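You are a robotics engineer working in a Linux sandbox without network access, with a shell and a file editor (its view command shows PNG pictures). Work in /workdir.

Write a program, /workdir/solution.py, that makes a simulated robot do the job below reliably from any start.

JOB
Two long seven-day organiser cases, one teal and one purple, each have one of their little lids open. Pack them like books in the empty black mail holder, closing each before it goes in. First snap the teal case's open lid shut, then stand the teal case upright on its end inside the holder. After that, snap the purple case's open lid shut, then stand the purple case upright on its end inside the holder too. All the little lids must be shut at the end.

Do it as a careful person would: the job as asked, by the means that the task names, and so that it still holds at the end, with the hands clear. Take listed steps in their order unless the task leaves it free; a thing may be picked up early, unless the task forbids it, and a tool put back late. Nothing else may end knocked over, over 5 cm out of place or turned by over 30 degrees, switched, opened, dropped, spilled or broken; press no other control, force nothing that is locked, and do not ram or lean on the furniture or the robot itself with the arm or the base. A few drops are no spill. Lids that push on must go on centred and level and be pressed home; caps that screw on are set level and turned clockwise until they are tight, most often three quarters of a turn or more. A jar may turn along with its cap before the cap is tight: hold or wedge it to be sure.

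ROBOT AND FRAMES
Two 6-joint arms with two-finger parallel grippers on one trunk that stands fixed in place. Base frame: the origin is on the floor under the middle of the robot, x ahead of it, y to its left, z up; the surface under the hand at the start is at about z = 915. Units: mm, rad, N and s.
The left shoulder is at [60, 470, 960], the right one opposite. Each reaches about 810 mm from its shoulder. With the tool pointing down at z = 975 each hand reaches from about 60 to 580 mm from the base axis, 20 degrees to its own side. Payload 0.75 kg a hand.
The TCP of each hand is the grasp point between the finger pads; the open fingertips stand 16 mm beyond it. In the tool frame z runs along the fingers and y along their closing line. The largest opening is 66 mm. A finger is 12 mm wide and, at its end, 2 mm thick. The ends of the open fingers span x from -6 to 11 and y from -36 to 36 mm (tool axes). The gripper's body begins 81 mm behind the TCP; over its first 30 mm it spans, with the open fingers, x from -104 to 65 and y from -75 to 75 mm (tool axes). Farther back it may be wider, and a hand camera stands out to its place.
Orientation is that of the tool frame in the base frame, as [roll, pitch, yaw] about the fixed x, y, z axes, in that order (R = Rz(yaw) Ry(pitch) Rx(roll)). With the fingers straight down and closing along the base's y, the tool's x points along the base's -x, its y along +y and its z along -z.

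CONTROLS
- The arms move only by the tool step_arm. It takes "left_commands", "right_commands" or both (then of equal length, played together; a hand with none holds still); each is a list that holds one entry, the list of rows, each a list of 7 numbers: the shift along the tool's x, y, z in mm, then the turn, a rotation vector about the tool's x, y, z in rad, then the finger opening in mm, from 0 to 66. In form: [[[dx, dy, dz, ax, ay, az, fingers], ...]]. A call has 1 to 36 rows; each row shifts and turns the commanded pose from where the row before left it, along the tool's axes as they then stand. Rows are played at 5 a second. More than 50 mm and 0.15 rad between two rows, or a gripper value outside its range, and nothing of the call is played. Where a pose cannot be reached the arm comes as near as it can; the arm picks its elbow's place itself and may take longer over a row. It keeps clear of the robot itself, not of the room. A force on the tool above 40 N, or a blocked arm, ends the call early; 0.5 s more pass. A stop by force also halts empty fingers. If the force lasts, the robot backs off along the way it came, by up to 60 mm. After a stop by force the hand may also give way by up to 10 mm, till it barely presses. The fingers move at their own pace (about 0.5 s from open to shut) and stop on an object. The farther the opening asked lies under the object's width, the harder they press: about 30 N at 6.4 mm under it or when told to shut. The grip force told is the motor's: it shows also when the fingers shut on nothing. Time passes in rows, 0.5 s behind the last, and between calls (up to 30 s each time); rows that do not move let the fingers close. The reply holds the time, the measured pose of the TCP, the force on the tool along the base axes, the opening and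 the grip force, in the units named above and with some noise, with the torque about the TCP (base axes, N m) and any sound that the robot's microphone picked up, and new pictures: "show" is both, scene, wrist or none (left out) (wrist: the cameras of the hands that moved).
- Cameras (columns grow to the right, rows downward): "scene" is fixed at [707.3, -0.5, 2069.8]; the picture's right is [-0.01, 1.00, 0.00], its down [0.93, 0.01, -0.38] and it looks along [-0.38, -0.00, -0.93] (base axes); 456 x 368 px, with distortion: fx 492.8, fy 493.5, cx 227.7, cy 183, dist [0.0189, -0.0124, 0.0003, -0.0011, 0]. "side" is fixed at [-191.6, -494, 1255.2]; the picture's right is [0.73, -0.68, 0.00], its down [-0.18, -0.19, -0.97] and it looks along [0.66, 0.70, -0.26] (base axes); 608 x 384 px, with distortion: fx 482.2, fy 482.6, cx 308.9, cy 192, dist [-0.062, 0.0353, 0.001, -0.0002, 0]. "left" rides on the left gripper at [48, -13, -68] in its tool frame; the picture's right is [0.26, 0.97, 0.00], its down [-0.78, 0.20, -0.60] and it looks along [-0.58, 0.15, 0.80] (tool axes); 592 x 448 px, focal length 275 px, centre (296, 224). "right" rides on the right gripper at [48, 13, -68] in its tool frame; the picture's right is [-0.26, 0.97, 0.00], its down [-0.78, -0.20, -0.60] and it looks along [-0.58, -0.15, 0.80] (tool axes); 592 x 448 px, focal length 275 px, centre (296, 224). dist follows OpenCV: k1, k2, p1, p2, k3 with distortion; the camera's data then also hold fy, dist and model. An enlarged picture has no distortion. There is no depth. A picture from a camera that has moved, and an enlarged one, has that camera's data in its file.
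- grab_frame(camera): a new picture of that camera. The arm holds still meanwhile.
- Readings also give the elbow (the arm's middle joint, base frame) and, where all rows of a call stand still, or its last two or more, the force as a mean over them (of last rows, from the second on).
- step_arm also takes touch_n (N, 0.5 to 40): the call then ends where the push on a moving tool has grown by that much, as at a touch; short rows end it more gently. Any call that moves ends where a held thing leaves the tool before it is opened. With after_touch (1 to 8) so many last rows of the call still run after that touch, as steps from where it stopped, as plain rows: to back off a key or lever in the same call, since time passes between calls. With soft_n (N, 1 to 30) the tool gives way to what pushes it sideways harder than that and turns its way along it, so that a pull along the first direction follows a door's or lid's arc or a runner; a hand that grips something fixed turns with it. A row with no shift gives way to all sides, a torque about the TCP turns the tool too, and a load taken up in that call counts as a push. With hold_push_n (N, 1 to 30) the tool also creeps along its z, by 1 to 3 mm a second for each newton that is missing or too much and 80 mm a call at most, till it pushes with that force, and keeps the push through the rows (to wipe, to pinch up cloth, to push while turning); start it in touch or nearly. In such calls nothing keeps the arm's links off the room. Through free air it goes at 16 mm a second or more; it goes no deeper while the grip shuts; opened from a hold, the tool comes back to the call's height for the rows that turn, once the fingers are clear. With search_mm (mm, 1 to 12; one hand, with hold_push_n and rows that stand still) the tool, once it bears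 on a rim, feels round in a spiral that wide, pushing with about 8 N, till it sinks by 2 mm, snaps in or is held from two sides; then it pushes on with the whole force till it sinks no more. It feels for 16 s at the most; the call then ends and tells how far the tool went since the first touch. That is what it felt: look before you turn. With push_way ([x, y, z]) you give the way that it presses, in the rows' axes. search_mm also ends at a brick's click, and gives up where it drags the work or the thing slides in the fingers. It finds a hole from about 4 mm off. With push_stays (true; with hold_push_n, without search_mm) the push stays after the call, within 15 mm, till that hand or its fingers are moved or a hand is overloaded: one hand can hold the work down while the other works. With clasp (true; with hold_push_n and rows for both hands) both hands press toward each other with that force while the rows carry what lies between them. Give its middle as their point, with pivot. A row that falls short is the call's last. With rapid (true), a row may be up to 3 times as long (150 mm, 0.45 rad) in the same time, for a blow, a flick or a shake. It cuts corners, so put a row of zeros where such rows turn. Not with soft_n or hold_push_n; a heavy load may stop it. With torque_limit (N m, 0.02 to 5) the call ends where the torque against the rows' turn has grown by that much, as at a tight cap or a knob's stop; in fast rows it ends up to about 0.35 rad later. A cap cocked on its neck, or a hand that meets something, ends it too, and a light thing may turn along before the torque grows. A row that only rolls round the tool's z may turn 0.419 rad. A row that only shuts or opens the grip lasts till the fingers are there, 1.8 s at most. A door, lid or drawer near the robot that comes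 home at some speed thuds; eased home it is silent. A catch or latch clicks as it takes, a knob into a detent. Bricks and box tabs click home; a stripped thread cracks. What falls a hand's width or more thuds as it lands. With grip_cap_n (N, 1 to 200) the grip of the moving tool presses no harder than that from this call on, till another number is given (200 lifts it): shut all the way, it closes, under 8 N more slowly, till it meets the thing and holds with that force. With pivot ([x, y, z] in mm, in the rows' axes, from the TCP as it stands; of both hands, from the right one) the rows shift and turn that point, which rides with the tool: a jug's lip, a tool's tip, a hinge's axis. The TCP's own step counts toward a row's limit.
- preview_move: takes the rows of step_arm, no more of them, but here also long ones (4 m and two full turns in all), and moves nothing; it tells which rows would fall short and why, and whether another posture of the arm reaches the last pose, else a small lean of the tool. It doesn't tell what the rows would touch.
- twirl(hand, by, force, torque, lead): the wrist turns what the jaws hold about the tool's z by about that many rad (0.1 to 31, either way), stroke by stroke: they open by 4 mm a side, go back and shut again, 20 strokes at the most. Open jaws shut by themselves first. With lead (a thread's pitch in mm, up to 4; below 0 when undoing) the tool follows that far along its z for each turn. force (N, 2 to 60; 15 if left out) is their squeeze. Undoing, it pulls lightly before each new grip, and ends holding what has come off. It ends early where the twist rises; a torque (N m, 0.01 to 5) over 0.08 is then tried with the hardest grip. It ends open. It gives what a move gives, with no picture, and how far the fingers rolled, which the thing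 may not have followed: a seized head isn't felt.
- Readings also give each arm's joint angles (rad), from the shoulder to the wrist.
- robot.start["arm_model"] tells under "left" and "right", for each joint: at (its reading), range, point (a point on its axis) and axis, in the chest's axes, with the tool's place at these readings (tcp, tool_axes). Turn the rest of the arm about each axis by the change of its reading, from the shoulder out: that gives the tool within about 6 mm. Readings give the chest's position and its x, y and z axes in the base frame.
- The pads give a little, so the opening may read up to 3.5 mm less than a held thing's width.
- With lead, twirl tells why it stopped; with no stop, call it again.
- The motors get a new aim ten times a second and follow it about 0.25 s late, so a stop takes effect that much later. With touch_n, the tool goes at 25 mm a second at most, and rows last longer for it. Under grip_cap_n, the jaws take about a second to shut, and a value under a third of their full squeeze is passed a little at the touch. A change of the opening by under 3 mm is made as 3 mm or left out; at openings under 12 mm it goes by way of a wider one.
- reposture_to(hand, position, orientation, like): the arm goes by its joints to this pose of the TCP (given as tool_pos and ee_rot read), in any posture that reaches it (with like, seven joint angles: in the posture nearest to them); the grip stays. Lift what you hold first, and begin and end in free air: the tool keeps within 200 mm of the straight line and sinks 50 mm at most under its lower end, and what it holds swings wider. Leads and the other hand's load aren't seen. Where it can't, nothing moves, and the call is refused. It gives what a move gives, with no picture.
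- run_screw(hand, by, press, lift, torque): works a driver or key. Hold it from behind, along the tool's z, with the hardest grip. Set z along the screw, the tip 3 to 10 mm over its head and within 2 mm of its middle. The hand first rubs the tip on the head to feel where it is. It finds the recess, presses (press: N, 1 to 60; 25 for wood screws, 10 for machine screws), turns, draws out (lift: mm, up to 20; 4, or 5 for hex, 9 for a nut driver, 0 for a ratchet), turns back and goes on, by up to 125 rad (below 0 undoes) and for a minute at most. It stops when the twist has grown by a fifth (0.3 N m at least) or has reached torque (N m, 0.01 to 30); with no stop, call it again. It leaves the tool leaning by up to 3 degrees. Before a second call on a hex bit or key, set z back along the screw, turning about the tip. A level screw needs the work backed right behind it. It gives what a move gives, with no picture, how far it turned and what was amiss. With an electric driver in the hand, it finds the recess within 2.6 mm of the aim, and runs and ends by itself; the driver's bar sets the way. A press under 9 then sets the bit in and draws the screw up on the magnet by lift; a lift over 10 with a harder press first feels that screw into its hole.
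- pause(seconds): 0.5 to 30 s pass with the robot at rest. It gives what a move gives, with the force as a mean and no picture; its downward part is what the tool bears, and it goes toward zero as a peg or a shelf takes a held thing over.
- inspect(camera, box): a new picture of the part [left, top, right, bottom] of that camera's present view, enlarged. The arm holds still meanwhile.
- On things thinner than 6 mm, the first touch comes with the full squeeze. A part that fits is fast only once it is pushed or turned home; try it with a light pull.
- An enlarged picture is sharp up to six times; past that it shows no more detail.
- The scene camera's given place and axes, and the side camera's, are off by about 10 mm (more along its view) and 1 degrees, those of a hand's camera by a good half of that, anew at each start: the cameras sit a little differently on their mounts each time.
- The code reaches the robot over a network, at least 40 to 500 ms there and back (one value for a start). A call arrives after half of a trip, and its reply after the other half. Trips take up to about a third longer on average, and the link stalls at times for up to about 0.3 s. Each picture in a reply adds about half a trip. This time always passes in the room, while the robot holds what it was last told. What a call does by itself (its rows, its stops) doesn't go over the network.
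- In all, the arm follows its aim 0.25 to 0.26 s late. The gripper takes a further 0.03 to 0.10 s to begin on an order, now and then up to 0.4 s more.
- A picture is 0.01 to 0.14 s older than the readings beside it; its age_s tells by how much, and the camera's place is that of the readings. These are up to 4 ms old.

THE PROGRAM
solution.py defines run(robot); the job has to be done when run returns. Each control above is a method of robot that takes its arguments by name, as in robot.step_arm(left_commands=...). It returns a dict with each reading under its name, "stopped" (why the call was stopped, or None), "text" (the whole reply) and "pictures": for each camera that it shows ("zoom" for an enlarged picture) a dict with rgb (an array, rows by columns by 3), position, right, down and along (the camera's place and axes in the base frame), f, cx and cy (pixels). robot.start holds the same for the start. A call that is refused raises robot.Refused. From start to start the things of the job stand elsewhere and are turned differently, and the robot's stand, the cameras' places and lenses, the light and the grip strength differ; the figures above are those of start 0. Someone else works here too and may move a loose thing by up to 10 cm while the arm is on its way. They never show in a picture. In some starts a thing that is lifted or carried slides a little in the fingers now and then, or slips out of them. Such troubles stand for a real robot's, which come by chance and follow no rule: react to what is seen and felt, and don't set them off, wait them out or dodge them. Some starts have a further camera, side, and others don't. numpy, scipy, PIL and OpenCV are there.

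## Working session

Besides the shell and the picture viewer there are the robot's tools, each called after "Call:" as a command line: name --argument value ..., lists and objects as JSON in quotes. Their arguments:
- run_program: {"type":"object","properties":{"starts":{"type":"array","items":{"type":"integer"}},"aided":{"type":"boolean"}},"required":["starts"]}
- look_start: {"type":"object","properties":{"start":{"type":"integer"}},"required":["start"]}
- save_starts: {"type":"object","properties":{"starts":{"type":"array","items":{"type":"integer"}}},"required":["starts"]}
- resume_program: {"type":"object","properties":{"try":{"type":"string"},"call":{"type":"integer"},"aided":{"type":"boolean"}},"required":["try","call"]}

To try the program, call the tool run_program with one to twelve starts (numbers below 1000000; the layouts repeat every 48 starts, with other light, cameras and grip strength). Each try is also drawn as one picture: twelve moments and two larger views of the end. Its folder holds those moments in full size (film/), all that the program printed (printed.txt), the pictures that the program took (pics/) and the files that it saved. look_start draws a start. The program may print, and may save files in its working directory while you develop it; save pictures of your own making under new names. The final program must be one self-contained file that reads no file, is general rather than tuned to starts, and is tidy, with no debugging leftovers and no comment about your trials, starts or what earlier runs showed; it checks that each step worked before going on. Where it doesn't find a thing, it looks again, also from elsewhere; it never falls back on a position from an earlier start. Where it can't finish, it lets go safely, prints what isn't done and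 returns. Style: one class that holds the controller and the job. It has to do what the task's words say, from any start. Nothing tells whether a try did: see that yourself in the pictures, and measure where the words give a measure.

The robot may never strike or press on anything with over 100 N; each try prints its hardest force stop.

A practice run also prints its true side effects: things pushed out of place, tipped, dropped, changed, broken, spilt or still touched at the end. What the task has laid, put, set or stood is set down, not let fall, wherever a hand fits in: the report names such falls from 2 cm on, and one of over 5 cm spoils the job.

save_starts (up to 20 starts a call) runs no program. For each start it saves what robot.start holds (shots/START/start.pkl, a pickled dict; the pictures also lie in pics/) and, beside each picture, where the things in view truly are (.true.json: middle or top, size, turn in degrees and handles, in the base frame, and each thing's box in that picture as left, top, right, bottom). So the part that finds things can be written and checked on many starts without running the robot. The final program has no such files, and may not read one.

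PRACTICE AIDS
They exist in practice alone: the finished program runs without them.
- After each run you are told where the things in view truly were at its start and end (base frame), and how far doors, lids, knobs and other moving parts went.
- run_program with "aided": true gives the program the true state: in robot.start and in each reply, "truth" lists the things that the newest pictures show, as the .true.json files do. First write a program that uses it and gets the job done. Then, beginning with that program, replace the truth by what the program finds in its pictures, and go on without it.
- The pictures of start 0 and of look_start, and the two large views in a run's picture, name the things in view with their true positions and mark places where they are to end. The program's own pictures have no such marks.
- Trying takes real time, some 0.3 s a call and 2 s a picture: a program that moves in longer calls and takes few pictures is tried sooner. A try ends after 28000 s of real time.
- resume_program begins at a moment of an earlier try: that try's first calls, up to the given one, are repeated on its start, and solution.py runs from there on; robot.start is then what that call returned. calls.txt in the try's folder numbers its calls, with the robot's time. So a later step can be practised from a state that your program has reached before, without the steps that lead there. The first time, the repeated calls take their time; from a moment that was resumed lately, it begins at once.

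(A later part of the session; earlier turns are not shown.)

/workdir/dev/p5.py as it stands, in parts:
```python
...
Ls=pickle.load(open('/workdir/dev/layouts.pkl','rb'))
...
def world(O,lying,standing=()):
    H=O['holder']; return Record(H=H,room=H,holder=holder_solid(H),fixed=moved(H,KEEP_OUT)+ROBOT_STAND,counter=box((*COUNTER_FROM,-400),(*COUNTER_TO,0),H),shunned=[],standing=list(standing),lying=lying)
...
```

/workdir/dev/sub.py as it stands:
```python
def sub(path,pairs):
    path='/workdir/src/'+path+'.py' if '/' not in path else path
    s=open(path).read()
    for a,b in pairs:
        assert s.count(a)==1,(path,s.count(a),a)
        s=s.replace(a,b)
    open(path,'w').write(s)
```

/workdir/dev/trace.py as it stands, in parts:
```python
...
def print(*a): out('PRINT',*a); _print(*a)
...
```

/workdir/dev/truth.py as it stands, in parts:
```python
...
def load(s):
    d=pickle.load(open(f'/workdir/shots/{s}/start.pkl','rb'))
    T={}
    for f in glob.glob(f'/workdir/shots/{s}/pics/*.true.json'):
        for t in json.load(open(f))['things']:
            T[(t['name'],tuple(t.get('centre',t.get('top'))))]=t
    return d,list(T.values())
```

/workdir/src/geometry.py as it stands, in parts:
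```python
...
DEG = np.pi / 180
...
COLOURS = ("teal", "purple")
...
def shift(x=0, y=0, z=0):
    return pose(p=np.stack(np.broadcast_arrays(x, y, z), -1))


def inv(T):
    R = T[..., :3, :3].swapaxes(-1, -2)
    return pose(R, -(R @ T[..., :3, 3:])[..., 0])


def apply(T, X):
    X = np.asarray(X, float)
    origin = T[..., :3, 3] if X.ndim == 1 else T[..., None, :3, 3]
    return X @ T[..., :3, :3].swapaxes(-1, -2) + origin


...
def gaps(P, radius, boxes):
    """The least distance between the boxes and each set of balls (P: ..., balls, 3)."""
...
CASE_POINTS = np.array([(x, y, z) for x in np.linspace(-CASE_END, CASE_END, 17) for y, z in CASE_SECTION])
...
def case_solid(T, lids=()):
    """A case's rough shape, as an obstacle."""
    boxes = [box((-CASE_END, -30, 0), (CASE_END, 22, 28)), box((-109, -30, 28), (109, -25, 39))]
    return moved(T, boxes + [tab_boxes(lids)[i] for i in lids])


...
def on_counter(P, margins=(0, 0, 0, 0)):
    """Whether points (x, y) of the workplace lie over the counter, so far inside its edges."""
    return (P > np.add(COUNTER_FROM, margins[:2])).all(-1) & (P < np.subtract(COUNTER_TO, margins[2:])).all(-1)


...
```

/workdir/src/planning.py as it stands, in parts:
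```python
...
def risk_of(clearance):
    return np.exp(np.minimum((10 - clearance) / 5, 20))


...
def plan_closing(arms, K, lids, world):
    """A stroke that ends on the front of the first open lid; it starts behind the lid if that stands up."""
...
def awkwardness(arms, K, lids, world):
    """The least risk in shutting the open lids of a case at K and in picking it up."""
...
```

```bash
cd /workdir; cat dev/mock.py dev/mockall.sh dev/p5.py dev/trace.py dev/replay.py
```

```text
# kinematic mock with oracle vision: mock.py [v] layouts...
import sys,os,pickle,time
os.environ['REPLAY']='1'
exec(''.join(open(f'/workdir/src/{f}.py').read() for f in('geometry','vision','planning','job'))+open('/workdir/dev/trace.py').read())
Ls=pickle.load(open('/workdir/dev/layouts.pkl','rb'))
class Mock:
    class Refused(Exception): pass
    def __init__(s,k):
        s.start=pickle.load(open(next(p for p in (f'/workdir/shots/{k+48*j}/start.pkl' for j in range(99)) if os.path.exists(p)),'rb')); s.O=dict(Ls[k]['O']); s.lids={'teal':{3:70*DEG},'purple':{5:70*DEG},'holder':{}}
        s.now={a:b for a,b in s.start.items() if a!='pictures'}; s.held=None; s.room=s.O['holder']; s.low={}; s.n=0; s.truth={}; s.rows=0
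        s.T={a:pose(Rotation.from_euler('xyz',s.now[a+'_ee_rot']).as_matrix(),s.now[a+'_tool_pos']) for a in SHOULDER}
    def note(s,k,g):
        if g<s.low.get(k,(8,))[0]: s.low[k]=(round(float(g)),s.n)
    def step_arm(s,left_commands=None,right_commands=None,hold_push_n=None,push_way=None):
        a='left' if left_commands else 'right'; rows=np.array((left_commands or right_commands)[0]); text=''; s.n+=1; r=s.now=dict(s.now); r['stopped']=None; r.pop('heard',0); T0=s.T[a]
        assert len(rows)<=36 and np.linalg.norm(rows[:,:3],axis=1).max()<=50 and np.linalg.norm(rows[:,3:6],axis=1).max()<=0.15
        r['clock']+=0.2*len(rows)+0.8
        for row in rows:
            T=s.T[a]@pose(Rotation.from_rotvec(row[3:6]).as_matrix(),row[:3]); q=inverse(a,T)
            if np.isnan(q).any() and s.n<2: continue
            if not leeway(q+(0,0,0.3*(q[2]<1),0,0,0))>-0.1: text='out of reach'; break
            s.T[a]=T; r[a+'_joint angles']=np.insert(q,2,0)
            if row[6]<10 and not s.held:
                r[a+'_width']=0
                for c in COLOURS:
                    p=apply(inv(s.O[c]),T[:3,3])
                    if abs(p[0])<119 and abs(p[1])<20 and -8<p[2]<34 and s.now[a+'_width']!=0: s.held=(a,c,inv(T)@s.O[c]); r[a+'_width']=49
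            elif row[6]>=10:
                r[a+'_width']=row[6]
                if s.held and s.held[0]==a: s.held=None
            if s.held and s.held[0]==a: s.O[s.held[1]]=T@s.held[2]
            P,rad=arm_balls(a,q,r[a+'_width'],np.eye(4)); o='left' if a=='right' else 'right'
            for k,b in dict(holder=holder_solid(s.O['holder']),room=moved(s.room,KEEP_OUT)+ROBOT_STAND,arm=arm_solid(o,np.delete(r[o+'_joint angles'],2))).items():
                s.note(k,gaps(P,rad,b))
                if s.held and s.held[0]==a: s.note('case-'+k,gaps(apply(s.O[s.held[1]],CASE_POINTS),0,holder_walls(s.O['holder']) if k=='holder' else b))
        if hold_push_n and s.held:
            d=shift(z=915+4*bool(abs(s.O[s.held[1]][2,0])>0.7)-apply(s.O[s.held[1]],CASE_POINTS)[:,2].min()); s.T[a]=d@s.T[a]; s.O[s.held[1]]=d@s.O[s.held[1]]; r[a+'_joint angles']=np.insert(inverse(a,s.T[a]),2,0)
        elif hold_push_n:
            c=min(COLOURS,key=lambda c: gaps(T0[None,:3,3],0,case_solid(s.O[c])))
            if hold_push_n>7: r['heard']='click'; s.lids[c]={}
            else: s.O[c]=shift(*(s.T[a]-T0)[:2,3])@s.O[c]
        r[a+'_tool_pos']=s.T[a][:3,3]; r[a+'_ee_rot']=Rotation.from_matrix(s.T[a][:3,:3]).as_euler('xyz'); r['text']=text
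        return r
class Oracle(Packer):
    def wide_shots(s,*a): return []
    whole_shots=wide_shots
    def find(s,name):
        s.belief.pose[name]=inv(chained(s.belief,s.chain(name)[:-1]))@s.robot.O[name]; s.found=list(dict.fromkeys(s.found+[name])); return True
    def find_holder(s,shots): s.find('holder')
    def find_case(s,c,shots): s.lids[c]=dict(s.robot.lids[c]); return s.find(c)
    def waypoints(s,arm,poses): return poses
    def has_moved(s,*a): return False
    def confirm(s,*a): pass
    def look(s,arm=None,*a,**k):
        if not s.held:
            for n in s.found: s.find(n)
        return {n:[Record(name=n)] for n in s.found}
def read_lids(belief,sights,angles=0): return dict(CUR.lids[sights[0].name])
if __name__=='__main__':
    V='v' in sys.argv; _pt=plan_travel
    def plan_travel(*a):
        t=time.time(); w=_pt(*a); TT.append(time.time()-t)
        if w is None or TT[-1]>1.5: pickle.dump(a,open(f'/tmp/way_{k}_{CUR.n}.pkl','wb'))
        return w
    _print0=_print; _print=lambda *a: None
    for k in [int(a) for a in sys.argv[1:] if a!='v'] or sorted(Ls):
        CUR=Mock(k); t=time.time(); LINES.clear(); TT=[]; p=Oracle(CUR)
        try: p.run()
        except Exception: out('PRINT '+traceback.format_exc()[-300:])
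        if V: _print0('\n'.join(l for l in LINES if 'press' not in l))
        risks=[l.split('risk ')[1].split()[0]+l.split()[2][0]+'M'*('goal' in l)+'D'*('stroke' in l and l.count('[')>3) for l in LINES if 'risk' in l]
        _print0(k,len(p.packed),f"t={CUR.now['clock']:.0f} cpu {time.time()-t:.0f} travel {sum(TT):.0f}",' '.join(risks),CUR.low,sorted({l[6:].replace('setback: ','') for l in LINES if l.startswith('PRINT')}) or '',flush=True)
#!/bin/bash
export OMP_NUM_THREADS=1 OPENBLAS_NUM_THREADS=1; cd /workdir; rm -f /tmp/way_*.pkl
L=$(python -c "import pickle;print(*sorted(pickle.load(open('dev/layouts.pkl','rb'))))"); [ $# -gt 0 ] && L="$@"
echo $L | tr ' ' '\n' | xargs -P2 -n3 timeout 400 python -W ignore dev/mock.py > /tmp/mock.txt 2>&1; sort -n /tmp/mock.txt | cut -c1-250
# least pick risk on the teal case at its start, without and with cant; closing risk
import sys,pickle
exec(''.join(open(f'/workdir/src/{f}.py').read() for f in('geometry','vision','planning','job')))
Ls=pickle.load(open('/workdir/dev/layouts.pkl','rb'))
arms=[Record(side=s,skew=np.eye(4),avoid=[],opening=66) for s in SHOULDER]
def world(O,lying,standing=()):
    H=O['holder']; return Record(H=H,room=H,holder=holder_solid(H),fixed=moved(H,KEEP_OUT)+ROBOT_STAND,counter=box((*COUNTER_FROM,-400),(*COUNTER_TO,0),H),shunned=[],standing=list(standing),lying=lying)
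if __name__=='__main__':
  for k in sorted(Ls):
    O=Ls[k]['O']; t=f"{k:2d} yaw{np.degrees(np.arctan2(O['holder'][1,0],O['holder'][0,0])):3.0f}"
    for c,w in (('teal',world(O,case_solid(O['purple'],{5:70*DEG}))),('purple',world(O,[],[box((-60,-26,0),(60,26,242),O['holder'])]))):
        K=inv(O['holder'])@O[c]; r=[]
        for cants in((0,),(-15,),(15,)):
            best=np.inf
            for arm in arms:
                G,_,risk=grasp_choices(arm.side,(-30,-15,0,15,30,45),(0,34,68,102),cants)
                best=min(best,(risk+pick_table(arm,O[c][None],G,w)[0]).min())
            r.append(min(best,999))
        p=plan_closing(arms,O[c],{3 if c=='teal' else 5:70*DEG},w)
        t+=f" | {c[0]}({K[0,3]:4.0f},{K[1,3]:4.0f},{np.degrees(np.arctan2(K[1,0],K[0,0])):4.0f}) "+' '.join(f'{x:5.1f}' for x in r)+f" lid {p.risk:.1f} {np.degrees(np.arccos(-p.path[0][2,2])):.0f}"
    print(t)


# ======== dev only: tracing
import pickle,time,functools,traceback,os
np.set_printoptions(suppress=True,linewidth=200,precision=1)
DAYS=['sunday','monday','tuesday','wednesday','thursday','friday','saturday']
def true_case(T,name):
    A,B=[],[]
    for t in T:
        w=t['name'].split()
        if w[-1]=='lid' and w[-2] in DAYS and (w[0]=='spare')==(name=='purple'):
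            F=lid_frame(DAYS.index(w[-2]),np.radians(t['now']))
            A+=[F[:3,3],apply(F,(0,-49.3,6.5)),F[:3,3]+(100,0,0)]; p=np.array(t['pivot'])
            B+=[p,t['handles'][0],p-100*np.array(t['axis'])]
    if not A: return None
    A,B=np.array(A),np.array(B,float); R=Rotation.align_vectors(B-B.mean(0),A-A.mean(0))[0].as_matrix()
    return pose(R,B.mean(0)-R@A.mean(0))
def true_pose(T,name):
    if name!='holder': return true_case(T,name)
    for t in T:
        if t['name']=='mail holder': return pose(turn(2,np.radians(t['yaw'])),(*t.get('centre',t.get('top'))[:2],915))
def f6(d): return '('+' '.join(f'{x:.0f}' for x in d[:3])+'|'+' '.join(f'{x:.1f}' for x in np.degrees(d[3:]))+')'
class Rec:
    def __init__(s,robot): s.r=robot; s.start=robot.start; s.Refused=robot.Refused; s.log=[]; s.truth={}; s.n=0; s.times={}
    def __getattr__(s,name):
        def call(**kw):
            t0=time.time(); r=getattr(s.r,name)(**kw); k=name+':'+kw.get('camera',''); c=s.times.setdefault(k,[0,0]); c[0]+=1; c[1]+=time.time()-t0; s.n+=1; s.log.append((name,kw,r))
            if name=='step_arm': s.truth={}
            for n in('holder',)+COLOURS:
                T=true_pose(r.get('truth') or [],n)
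                if T is not None: s.truth[n]=T
            ex=[k for k in r if 'heard' in k or 'reach' in k or 'fell' in k]
            if ex or r.get('stopped'): out('     !',s.n,ex,r.get('stopped'))
            return r
        return call
LINES=[]
def out(*a): LINES.append(' '.join(map(str,a)))
def traced(name,post=None,pre=None):
    f=getattr(Packer,name)
    def g(self,*a,**k):
        if pre: pre(self,*a,**k)
        r=f(self,*a,**k)
        if post: post(self,r,*a,**k)
        return r
    setattr(Packer,name,g)
def errs(self):
    tr=self.robot.truth; txt=''
    for n in self.found:
        if n in tr: txt+=f" e{n[0]}{f6(twist(tr[n],self.where(n)))}"
    return txt
def after_look(self,r,arm=None,wide=True):
    txt=f"   look #{self.robot.n}"
    for n,S in r.items(): txt+=f" {n[0]}:"+','.join('%d/%d'%tuple(agreement(s,relation(self.belief,s)[0])) for s in S)
    if arm: txt+=' skew'+f6(twist(np.eye(4),arm.skew))
    if self.held: txt+=' slip'+f6(twist(np.eye(4),self.belief.pose[self.held.colour]))+f' w{self.width(arm or self.held.arm)}'
    out(txt+errs(self))
    if DRAW: DRAW(self,r)
DRAW=None
traced('look',after_look)
def _found(s,r,n,sh):
    S=s.sights(sh,n) if sh and r is not False else []
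    out(f'  found {n} #{s.robot.n}',r,f6(twist(np.eye(4),s.where(n))),s.lids[n] and {i:round(a/DEG) for i,a in s.lids[n].items()},'PACKED'*(n in s.packed),','.join('%d/%d'%tuple(agreement(x,relation(s.belief,x)[0])) for x in S),errs(s))
traced('find_case',_found); traced('find_holder',lambda s,r,sh: _found(s,r,'holder',sh))
traced('has_slid',lambda s,r,*a: r and out('   SLID #%d'%s.robot.n))
traced('move',lambda s,r,a,T,*x,**k: size_of(twist(s.hand(a),T))>4 and out(f'   move #{s.robot.n} miss',f6(twist(T,s.hand(a)))))
def _pp(s,a,f,o=None): s._z=s.hand(a)
traced('press',lambda s,r,a,f,o=None: out(f'   press {f} #{s.robot.n}',f6(twist(s._z,s.hand(a))),s.now[a.side+'_ft_force']),_pp)
for _n in('survey','seek','drag','shut_lid','take','lay_down','stand','let_go','back_off','park'):
    if hasattr(Packer,_n) and _n!='park': traced(_n,pre=lambda s,*a,_n=_n,**k: out(f"{_n} {a[0] if a and isinstance(a[0],str) else ''} #{s.robot.n} t={s.now['clock']:.0f}"))
def traced_plan(name,show):
    f=globals()[name]
    def g(*a,**k):
        t=time.time(); p=f(*a,**k); out(f'  {name} {time.time()-t:.0f}s',show(p,*a)); return p
    globals()[name]=g
def h3(K,H): K=inv(H)@K; return f"({K[0,3]:.0f},{K[1,3]:.0f},{np.degrees(np.arctan2(K[1,0],K[0,0])):.0f})"
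def show_standing(p,arms,face,K,slots,w):
    if not np.isfinite(p.risk): return 'none'
    t=f"{p.arm.side} risk {p.risk:.1f} face {face} from {h3(K,w.room)} grasp {p.grasp[:3,3]} z{p.grasp[:3,2]} x{p.grasp[:3,0]}"
    if p.goal is not None: return t+' goal '+h3(p.goal,w.room)
    P=inv(w.H)@p.path; return t+f" slot {P[-1][:2,3]} facing {np.degrees(np.arctan2(-P[-1][1,2],-P[-1][0,2])):.0f} tilt {np.degrees(np.arcsin(P[0][0,0])):.0f}"
traced_plan('plan_standing',show_standing)
traced('stroke',pre=lambda s,c,p: out(f"  stroke 0s {p.arm.side} risk {getattr(p,'risk',0):.1f} z{p.path[0][:3,2]} x{p.path[0][:3,0]} at {p.path[-1][:3,3]}",getattr(p,'way','')))
_print=print
def print(*a): out('PRINT',*a); _print(*a)
def run(robot):
    r=Rec(robot); t=time.time(); p=None
    try: p=Packer(r); p.run()
    except Exception: out(traceback.format_exc()[-1500:]); _print(LINES[-1][-100:])
    finally:
        out(f'end #{r.n} real {time.time()-t:.0f}s',{k:(n,round(x/n,1)) for k,(n,x) in r.times.items()})
        if not os.environ.get('REPLAY'):
            open('trace.txt','w').write('\n'.join(LINES)+'\n'); pickle.dump((robot.start,r.log),open('log.pkl','wb'))
# replay.py RUN [stop_call] [draw_from]: feeds a logged run to the current sources; resyncs on pictures
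import sys,os,pickle
os.environ['REPLAY']='1'
exec(''.join(open(f'/workdir/src/{f}.py').read() for f in('geometry','vision','planning','job'))+open('/workdir/dev/trace.py').read())
sys.path.insert(0,'/workdir/dev'); from mont import mont
class End(BaseException): pass
class Fake:
    class Refused(Exception): pass
    def __init__(s,run,stop):
        s.start,s.log=pickle.load(open(f'/workdir/runs/{run}/log.pkl','rb')); s.i=0; s.stop=min(stop,len(s.log)); s.last=dict(s.start); s.start=s.last; s.idle=0; s.used=set()
    def step_arm(s,**kw):
        while s.i in s.used: s.i+=1
        if s.i>=s.stop: raise End
        key=lambda kw: [(k,v[0][-1][6]) if 'comm' in k else k for k,v in kw.items()]
        j=s.i
        while j<s.stop and s.log[j][0]=='step_arm':
            if key(s.log[j][1])==key(kw): s.last=dict(s.log[j][2]); s.i=j+1; s.idle=0; return s.last
            j+=1
        s.idle+=1
        if s.idle>40: raise End
        return s.last
    def pic(s,name,camera):
        while s.i<s.stop:
            j=s.i
            while j<len(s.log) and s.log[j][0]!='step_arm':
                if j not in s.used and s.log[j][0]==name and s.log[j][1]['camera']==camera: s.used.add(j); REC[0].n=j; return s.log[j][2]
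                j+=1
            if j>=s.stop: break
            s.i=j+1; s.last.clear(); s.last.update(s.log[j][2]); P[0].update(s.last)
        raise End
    def grab_frame(s,camera): return s.pic('grab_frame',camera)
    def inspect(s,camera,box): return s.pic('inspect',camera)
def draw_sights(belief,S):
    ims=[]
    for view in {id(s.view):s.view for s in S}.values():
        im=(255*(np.clip(view.im,0,255)/255)**0.7).astype(np.uint8)[...,::-1].copy()
        for s in S:
            if s.view is not view: continue
            M=relation(belief,s)[0]; f=match(s,M,4)
            if f is None: continue
            for u,r,w in zip(project(view,apply(M,f.P)),misses(view,M,f),f.weight):
                cv2.circle(im,tuple(np.round(u).astype(int).tolist()),1,(0,255,0) if w>0 and abs(r)<1.6 else (0,0,255),-1)
        ims.append(im)
    return ims
Packer.move=lambda s,arm,T,*a,**k: [s.play(arm,T[None],40) for _ in range(2)]
REC=[None]; P=[None]; PICS={}
def replay(run,stop=10**6,draw_from=10**6,quiet=False):
    global DRAW,out
    r=Rec(Fake(run,stop)); REC[0]=r; p=P[0]=Packer(r)
    def d(self,res):
        if r.n>=draw_from: PICS[r.n]=draw_sights(self.belief,[s for S in res.values() for s in S])
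    DRAW=d
    if not quiet: out=lambda *a: _print(*a,flush=True)
    try: p.run()
    except (End,RuntimeError): pass
    return p
if __name__=='__main__':
    a=sys.argv; p=replay(a[1],*map(int,a[2:]))
    if PICS: mont([im for k in PICS for im in PICS[k]][-9:],3,'/tmp/replay.png',0.8)
```

```bash
cd /workdir; ls shots/1; cat > dev/d1.py <<'E'
import sys,time
sys.argv=sys.argv
exec(open('/workdir/dev/p5.py').read().split("if __name__")[0])
for k in map(int,sys.argv[1:]):
    O=Ls[k]['O']; w=world(O,case_solid(O['purple'],{5:70*DEG})); K=O['teal']; lids={3:70*DEG}
    for c in COLOURS:
        A=inv(O['holder'])@O[c]; print(c,A[:2,3].round(),round(np.degrees(np.arctan2(A[1,0],A[0,0]))))
    print('awk',awkwardness(arms,K,lids,w),awkwardness(arms,K,{},w))
    solid,P=w.fixed+w.holder+w.lying,apply(K,CASE_POINTS)
    for length,heading in product((30,55,85),np.arange(0,360,30)*DEG):
        way=length*np.array([np.cos(heading),np.sin(heading),0])
        clear=gaps(P+np.linspace(0,1,6)[:,None,None]*(K[:3,:3]@way),0,solid); goal=K@shift(*way)
        if clear.min()<-1: continue
        print(length,round(heading/DEG),clear.round(),(inv(w.room)@goal)[:2,3].round(),round(awkwardness(arms,goal,{},w),1),round(plan_closing(arms,goal,lids,w).risk,1))
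E
export OMP_NUM_THREADS=1 OPENBLAS_NUM_THREADS=1; timeout 300 python -W ignore dev/d1.py 1
```

```text
pics
start.pkl
teal [  52. -112.] 164
purple [ -15. -245.] 22
awk 1780.6473721318744 1778.6851220106569
30 0 [11.  9.  7.  6.  4.  3.] [  23. -104.] 1875.1 1.3
30 30 [11. 12. 14. 15. 17. 18.] [  23. -120.] 355.7 1.3
30 60 [11. 15. 19. 18. 14. 10.] [  30. -133.] 94.7 1.5
30 90 [11. 17. 22. 17. 12.  7.] [  43. -141.] 106.7 1.7
30 120 [11. 17. 22. 18. 13. 10.] [  59. -142.] 101.3 2.0
30 150 [11. 15. 19. 24. 22. 19.] [  72. -134.] 1799.3 3.1
30 180 [11. 12. 14. 16. 17. 19.] [  80. -121.] 1827.7 2.7
30 210 [11.  9.  8.  6.  5.  4.] [  81. -105.] 1819.9 2.5
55 30 [11. 13. 16. 18. 12.  7.] [  -2. -126.] 39.5 0.9
55 60 [11. 18. 15.  7.  0.  0.] [  12. -151.] 7.0 1.1
55 90 [11. 21. 13.  5.  0.  0.] [  36. -165.] 2.5 2.3
55 120 [11. 21. 15.  8.  0.  0.] [  65. -166.] 8.7 6.3
55 150 [11. 19. 23. 18. 12.  8.] [  90. -152.] 75.6 19.2
55 180 [11. 14. 17. 20. 23. 26.] [ 104. -128.] 2645.4 1963.2
85 0 [11.  6.  1.  1.  0. -0.] [-30. -89.] 4.1 1.0
85 30 [11. 15. 18. 11.  4.  0.] [ -31. -133.] 0.4 0.7
85 90 [11. 18.  5.  0.  0.  0.] [  28. -194.] 0.4 3.7
85 120 [11. 19.  7.  0. -1.  0.] [  72. -195.] 0.4 21.4
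85 150 [11. 23. 18. 10.  4.  0.] [ 111. -174.] 32.6 4741.3
85 180 [11. 15. 20. 25. 30. 34.] [ 133. -136.] 1876.4 4822.7
```

Call:
look_start --start 1

```text
clock: 0.0
left_tool_pos: [294.2, 743.1, 1099.7]
left_ee_rot: [-3.129, -0.014, -3.14]
left_ft_force: [0.4, -0.7, 0.3]
left_moment: [0.03, -0.02, 0.0]
left_width: 65.9
left_grip_force: 0.0
left_joint angles: [-0.86, 0.023, 0.0, 1.412, -0.003, 1.726, -0.86]
left_elbow: [103.0, 520.0, 1259.1]
right_tool_pos: [271.3, -102.7, 1127.7]
right_ee_rot: [-3.131, -0.005, -3.14]
right_ft_force: [0.6, -1.1, -0.7]
right_moment: [0.01, 0.01, 0.0]
right_width: 65.9
right_grip_force: 0.0
right_joint angles: [1.049, 0.286, 0.0, 0.956, 0.0, 1.911, 1.045]
right_elbow: [130.9, -346.9, 1231.0]
chest position: [-0.0, -0.3, 960.0]
chest axes: [[1.0, 0.0, 0.0], [0.0, 1.0, 0.0], [0.0, 0.0, 1.0]]
pictures: runs/013_start1/pics/000_scene.png, runs/013_start1/pics/000_right.png, runs/013_start1/pics/000_left.png, runs/013_start1/pics/000_side.png
```

View /workdir/runs/013_start1/pics/000_scene.png

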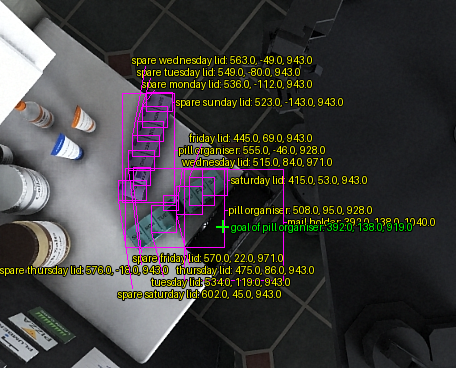

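```bash
cd /workdir; python - <<'E'
import pickle,numpy as np
Ls=pickle.load(open('dev/layouts.pkl','rb'))
np.set_printoptions(suppress=True,precision=0)
for k in (1,2,3,15,24,27,37):
    O=Ls[k]['O']; print(k,{n:(T[:2,3],round(np.degrees(np.arctan2(T[1,0],T[0,0])))) for n,T in O.items()})
E
```

```text
1 {'teal': (array([508.,  95.]), -151), 'purple': (array([555., -46.]), 67), 'holder': (array([392., 138.]), 45)}
2 {'teal': (array([440., 215.]), -134), 'purple': (array([445., 120.]), -135), 'holder': (array([251., 279.]), 45)}
3 {'teal': (array([523., -74.]), 175), 'purple': (array([ 376., -225.]), -170), 'holder': (array([375.,  15.]), 2)}
15 {'teal': (array([358., -48.]), -3), 'purple': (array([ 320., -172.]), 164), 'holder': (array([325.,  70.]), 0)}
24 {'teal': (array([528., 165.]), -154), 'purple': (array([485., -34.]), -143), 'holder': (array([322., 138.]), 45)}
27 {'teal': (array([511., -77.]), 172), 'purple': (array([ 468., -212.]), -148), 'holder': (array([375.,  20.]), 0)}
37 {'teal': (array([404.,  32.]), 2), 'purple': (array([ 400., -130.]), -180), 'holder': (array([375., 120.]), 0)}
```

```bash
cd /workdir; cat dev/sub.py; python - <<'E'
import sys; sys.path.insert(0,'dev')
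from sub import sub
sub('planning',[('''    solid, P = world.fixed + world.holder + world.lying, apply(K, CASE_POINTS)
    for length, heading in product((30, 55, 85), np.arange(0, 360, 30) * DEG):
        way, toll = length * np.array([np.cos(heading), np.sin(heading), 0]), length / 100
        if limit < toll + 1:
            break
        clear = gaps(P + np.linspace(0, 1, 6)[:, None, None] * (K[:3, :3] @ way), 0, solid)
        goal = K @ shift(*way)
        if clear.min() < min(clear[0] - 1, 12) or not on_counter((inv(world.room) @ goal)[:2, 3], [70] * 4):
            continue
        risk = toll + awkwardness(arms, goal, lids, world)
''','''    outline = apply(K, CASE_POINTS * (1, 1, 0) + (0, 0, 14))
    for length, heading in product((30, 45, 60, 80), np.arange(0, 360, 20) * DEG):
        way = length * np.array([np.cos(heading), np.sin(heading), 0])
        goal, swept = K @ shift(*way), outline + np.linspace(0, 1, 6)[:, None, None] * (K[:3, :3] @ way)
        clear = gaps(swept, 0, world.fixed + world.holder)
        toll = length / 100 + risk_of(gaps(swept[1:], 0, world.lying).min() + 13)     # the other case may be nudged
        if limit < toll + 1 or clear.min() < min(clear[0] - 1, 12):
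            continue
        if not on_counter((inv(world.room) @ goal)[:2, 3], (60, 70, 70, 70)):
            continue
        risk = toll + awkwardness(arms, goal, lids, world)
''')])
E
export OMP_NUM_THREADS=1 OPENBLAS_NUM_THREADS=1; time dev/mockall.sh 1 2 3 15 24 27
```

```text
def sub(path,pairs):
    path='/workdir/src/'+path+'.py' if '/' not in path else path
    s=open(path).read()
    for a,b in pairs:
        assert s.count(a)==1,(path,s.count(a),a)
        s=s.replace(a,b)
    open(path,'w').write(s)
1 0 t=400 cpu 68 travel 6 0.0rD 0.7r 15.4r 17.4r 19.4r 21.4r 23.4r 25.4r 27.4r 29.4r 31.4r 33.4r 35.4r 37.4r 39.4r 41.4r 42.5r {'holder': (-5, 198)} ['not done: a lid of the purple case is open', "not done: the purple case doesn't stand in the holder
2 0 t=518 cpu 117 travel 23 0.0lD 0.5l 7.5lM 7.5lM 7.6lM 7.6lM 7.6lM 7.6lM 7.6lM 7.7lM 7.4rM 7.4rM 7.8lM 7.8lM 7.9rM 8.1rM 8.3lM {} ['not done: a lid of the purple case is open', "not done: the purple case doesn't stand in the holder", "not done: the
3 0 t=506 cpu 68 travel 11 0.0rD 0.3r 1.5r 1.5r 1.7r 1.7r 1.8r 1.8r 1.8r 1.9r 2.0r 2.1r 2.1r 2.3r 2.6r 2.9rM 2.9rM {} ['not done: a lid of the purple case is open', "not done: the purple case doesn't stand in the holder", "not done: the teal case doe
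15 0 t=397 cpu 74 travel 2 0.0rD 0.3r 0.7r 0.7r 0.8r 0.8r 0.8r 0.8r 0.9r 1.1r 1.1r 1.2r 1.3r 1.3r 1.6r 1.9r 1.9r {} ['not done: a lid of the purple case is open', "not done: the purple case doesn't stand in the holder", "not done: the teal case doesn
24 0 t=647 cpu 110 travel 22 0.0lD 2.9l 8.9lM 9.0lM 10.9lM 11.0lM 11.0lM 0.0lD 7.8lM 7.9lM 7.9lM 7.9lM 8.3lM 9.7lM 9.8lM 9.9lM 9.9lM 9.9lM {} ['not done: a lid of the purple case is open', "not done: the purple case doesn't stand in the holder", "not
27 0 t=525 cpu 84 travel 11 0.0rD 0.8r 0.0rD 9.0r 10.6r 11.0r 11.9r 12.2r 12.6r 13.0r 0.0rD 0.9r 0.9r 1.0r 1.0r 1.1r 1.1r 1.1r {'holder': (1, 147)} ['not done: a lid of the purple case is open', "not done: the purple case doesn't stand in the holder"
real	4m28.790s
user	8m7.461s
sys	0m24.282s
```

```bash
cd /workdir; export OMP_NUM_THREADS=1 OPENBLAS_NUM_THREADS=1; sed -i 's/^        CUR=Mock(k); t=time.time();/        MOST_SETBACKS=1; CUR=Mock(k); t=time.time();/' dev/mock.py; timeout 300 python -W ignore dev/mock.py v 15 | cut -c1-220
```

```text
survey  #0 t=0
drag teal #5 t=14
  stroke 0s right risk 0.0 z[ 0.   0.3 -1. ] x[-0.9 -0.5 -0.1] at [-62.1   6.4  53.8] [  3.7 -29.8   0. ]
shut_lid teal #20 t=42
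  stroke 0s right risk 0.3 z[ 0.3  0.  -1. ] x[1.  0.  0.3] at [ -1.9 -15.   53.1] 
take teal #34 t=71
  plan_standing 3s right risk 0.7 face 0 from (37,-148,-3) grasp [65. -4. 24.] z[ 0.  0. -1.] x[1. 0. 0.] slot [-39.   19.5] facing 90 tilt 0
PRINT setback: the fingers have missed the teal case
back_off  #40 t=80
survey  #42 t=83
take teal #45 t=90
  plan_standing 3s right risk 0.7 face 0 from (37,-148,-3) grasp [71. -4. 24.] z[ 0.  0. -1.] x[-1.  0.  0.] slot [-39.   19.5] facing 90 tilt 0
PRINT setback: the fingers have missed the teal case
back_off  #53 t=105
survey  #55 t=108
PRINT not done: the teal case doesn't stand in the holder
PRINT not done: a lid of the purple case is open
PRINT not done: the purple case doesn't stand in the holder
15 0 t=115 cpu 23 travel 0 0.0rD 0.3r 0.7r 0.7r {} ['not done: a lid of the purple case is open', "not done: the purple case doesn't stand in the holder", "not done: the teal case doesn't stand in the holder", 'the finge
```

```bash
cd /workdir; export OMP_NUM_THREADS=1 OPENBLAS_NUM_THREADS=1; python - <<'E'
import sys; sys.path.insert(0,'dev')
from sub import sub
sub('/workdir/dev/mock.py',[("                r[a+'_width']=0\n","                was=r[a+'_width']; r[a+'_width']=0\n"),("s.now[a+'_width']!=0","was!=0")])
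E
(time dev/mockall.sh) 2>&1 | cut -c1-200
```

```text
Still running in the background as job /tmp/bash_jobs.1000/6c099f150810 (pid 5503).
```

```bash
cat /tmp/bash_jobs.1000/6c099f150810/stdout
```

```text
0 2 t=178 cpu 15 travel 3 0.2r 1.2r 0.3r 0.5r {} 
1 2 t=225 cpu 26 travel 12 0.0rD 0.7r 15.4r 1.4r 11.7r {'holder': (5, 44), 'case-holder': (-1, 98)} 
2 2 t=262 cpu 42 travel 10 0.0lD 0.5l 7.5lM 3.6l 0.6r 6.7r {'case-holder': (5, 118), 'holder': (3, 127)} 
3 2 t=215 cpu 27 travel 6 0.0rD 0.3r 1.5r 0.1r 0.5r {} 
4 2 t=171 cpu 14 travel 3 0.7l 2.9r 0.3r 1.7r {} 
5 2 t=307 cpu 56 travel 6 0.0rD 1.6r 5.1r 3.8r 6.8rM 5.2lM 3.5l {'case-holder': (7, 50), 'holder': (7, 59)} 
6 2 t=181 cpu 19 travel 6 1.7r 1.1r 0.5r 0.7r {} 
7 2 t=204 cpu 15 travel 4 2.4r 4.1rM 1.9r 2.3r 0.7r {'case-holder': (8, 55)} 
8 2 t=438 cpu 63 travel 17 1.3r 10.4lM 9.4lM 7.4lM 5.5rM 3.1r 0.1r 10.1rM 8.4lM 6.7l {'holder': (2, 220)} 
9 2 t=213 cpu 21 travel 6 0.2r 3.9rM 0.8r 0.4r 0.5r {} 
10 2 t=316 cpu 53 travel 15 0.0lD 1.1l 6.8lM 4.9rM 3.0r 1.8l 2.3r {'case-holder': (6, 154)} 
11 2 t=227 cpu 25 travel 9 0.2l 6.2lM 2.3r 2.4l 8.4r {'case-holder': (3, 110)} 
12 2 t=227 cpu 22 travel 7 1.9l 7.2lM 2.3r 0.8l 9.2r {'case-holder': (3, 111)} 
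13 2 t=177 cpu 12 travel 2 0.3r 1.8r 0.3r 0.5r {} 
14 2 t=176 cpu 17 travel 6 1.1r 0.8r -0.0r 0.6r {} 
15 2 t=208 cpu 23 travel 5 0.0rD 0.3r 0.7r -0.0r 0.8r {} 
16 2 t=323 cpu 32 travel 7 0.2l 7.0lM 5.0l 0.6r 8.1rM 6.6lM 5.0l {} 
17 2 t=331 cpu 40 travel 9 0.8l 6.6lM 2.8l 3.4l 6.0rM 4.6lM 2.5l {} 
18 2 t=188 cpu 20 travel 6 0.8r 0.9r 0.1r 0.7r {} 
19 2 t=324 cpu 36 travel 12 2.2l 7.2rM 3.1r 2.3l 9.5rM 7.9lM 6.3l {} 
20 2 t=184 cpu 19 travel 5 1.4r 1.0r 0.1r 0.5r {} 
21 2 t=193 cpu 19 travel 7 1.6r 1.1r -0.0r 0.5r {} 
22 2 t=185 cpu 21 travel 7 0.2r 0.8r 0.4r 0.5r {'room': (6, 5)} 
23 2 t=272 cpu 33 travel 7 0.0lD 0.6l 6.5lM 3.7l 0.6r 3.5r {'case-holder': (7, 121), 'holder': (7, 130)} 
24 2 t=318 cpu 43 travel 13 0.0lD 2.9l 8.9lM 5.6rM 2.7r 0.1r 1.7r {} 
25 2 t=184 cpu 24 travel 11 1.6r 1.2r 0.6r 0.7r {} 
26 2 t=337 cpu 45 travel 18 0.6l 5.1lM 2.8l 2.3l 6.1rM 4.6lM 2.5l {} 
27 2 t=251 cpu 40 travel 6 0.0rD 0.8r 0.0rD 9.0r 2.0r 0.7r {'holder': (2, 63)} ['the teal case has not followed the fingers']
28 2 t=195 cpu 33 travel 16 0.5l 7.1r 0.6r 9.0r {'case-holder': (5, 40), 'holder': (3, 87)} ['there is no clear way for the right arm']
29 2 t=169 cpu 22 travel 5 0.1r 1.0r 0.3r 0.8r {} 
30 2 t=171 cpu 19 travel 3 0.2r 1.0r 0.3r 0.5r {} 
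31 2 t=179 cpu 28 travel 11 0.2r 1.2r 0.2r 0.5r {'case-holder': (5, 27)} 
32 2 t=187 cpu 22 travel 6 0.2r 2.5r 0.3r 0.9r {} 
33 2 t=330 cpu 81 travel 8 0.0rD 2.3r 4.8r 0.0rD 1.4r 7.4rM 5.7lM 4.0l {'case-holder': (7, 60)} 
34 2 t=165 cpu 13 travel 2 0.4r 2.9r 0.3r 1.4r {} 
35 2 t=178 cpu 21 travel 9 0.1r 0.7r 1.8r 1.2r {} 
36 2 t=179 cpu 23 travel 6 0.2r 0.8r 0.3r 0.8r {} 
37 2 t=223 cpu 37 travel 4 0.0rD 0.8l 1.0r 0.3r 0.7r {} 
38 2 t=209 cpu 28 travel 6 0.0rD 0.4r 0.8r 0.4r 0.5r {} 
39 2 t=183 cpu 30 travel 13 3.8r 3.5r 0.3r 1.3r {} 
40 2 t=279 cpu 36 travel 9 3.0l 7.7lM 5.8l 1.4l 7.1lM 5.0l {} 
41 2 t=186 cpu 26 travel 9 0.2r 0.9r 0.3r 0.8r {} 
43 2 t=170 cpu 14 travel 4 0.3r 1.7r 0.3r 0.5r {} 
44 2 t=179 cpu 18 travel 5 0.1r 0.7r 0.6r 0.9r {} 
45 1 t=205 cpu 44 travel 20 1.1l 3.6r 0.6r 10.0rM 8.6r {} ["not done: the purple case doesn't stand in the holder", 'there is no clear way for the right arm']
47 2 t=164 cpu 25 travel 7 0.2r 1.0r 0.2r 0.7r {} 

real	11m22.112s
user	21m12.360s
sys	0m50.170s
```

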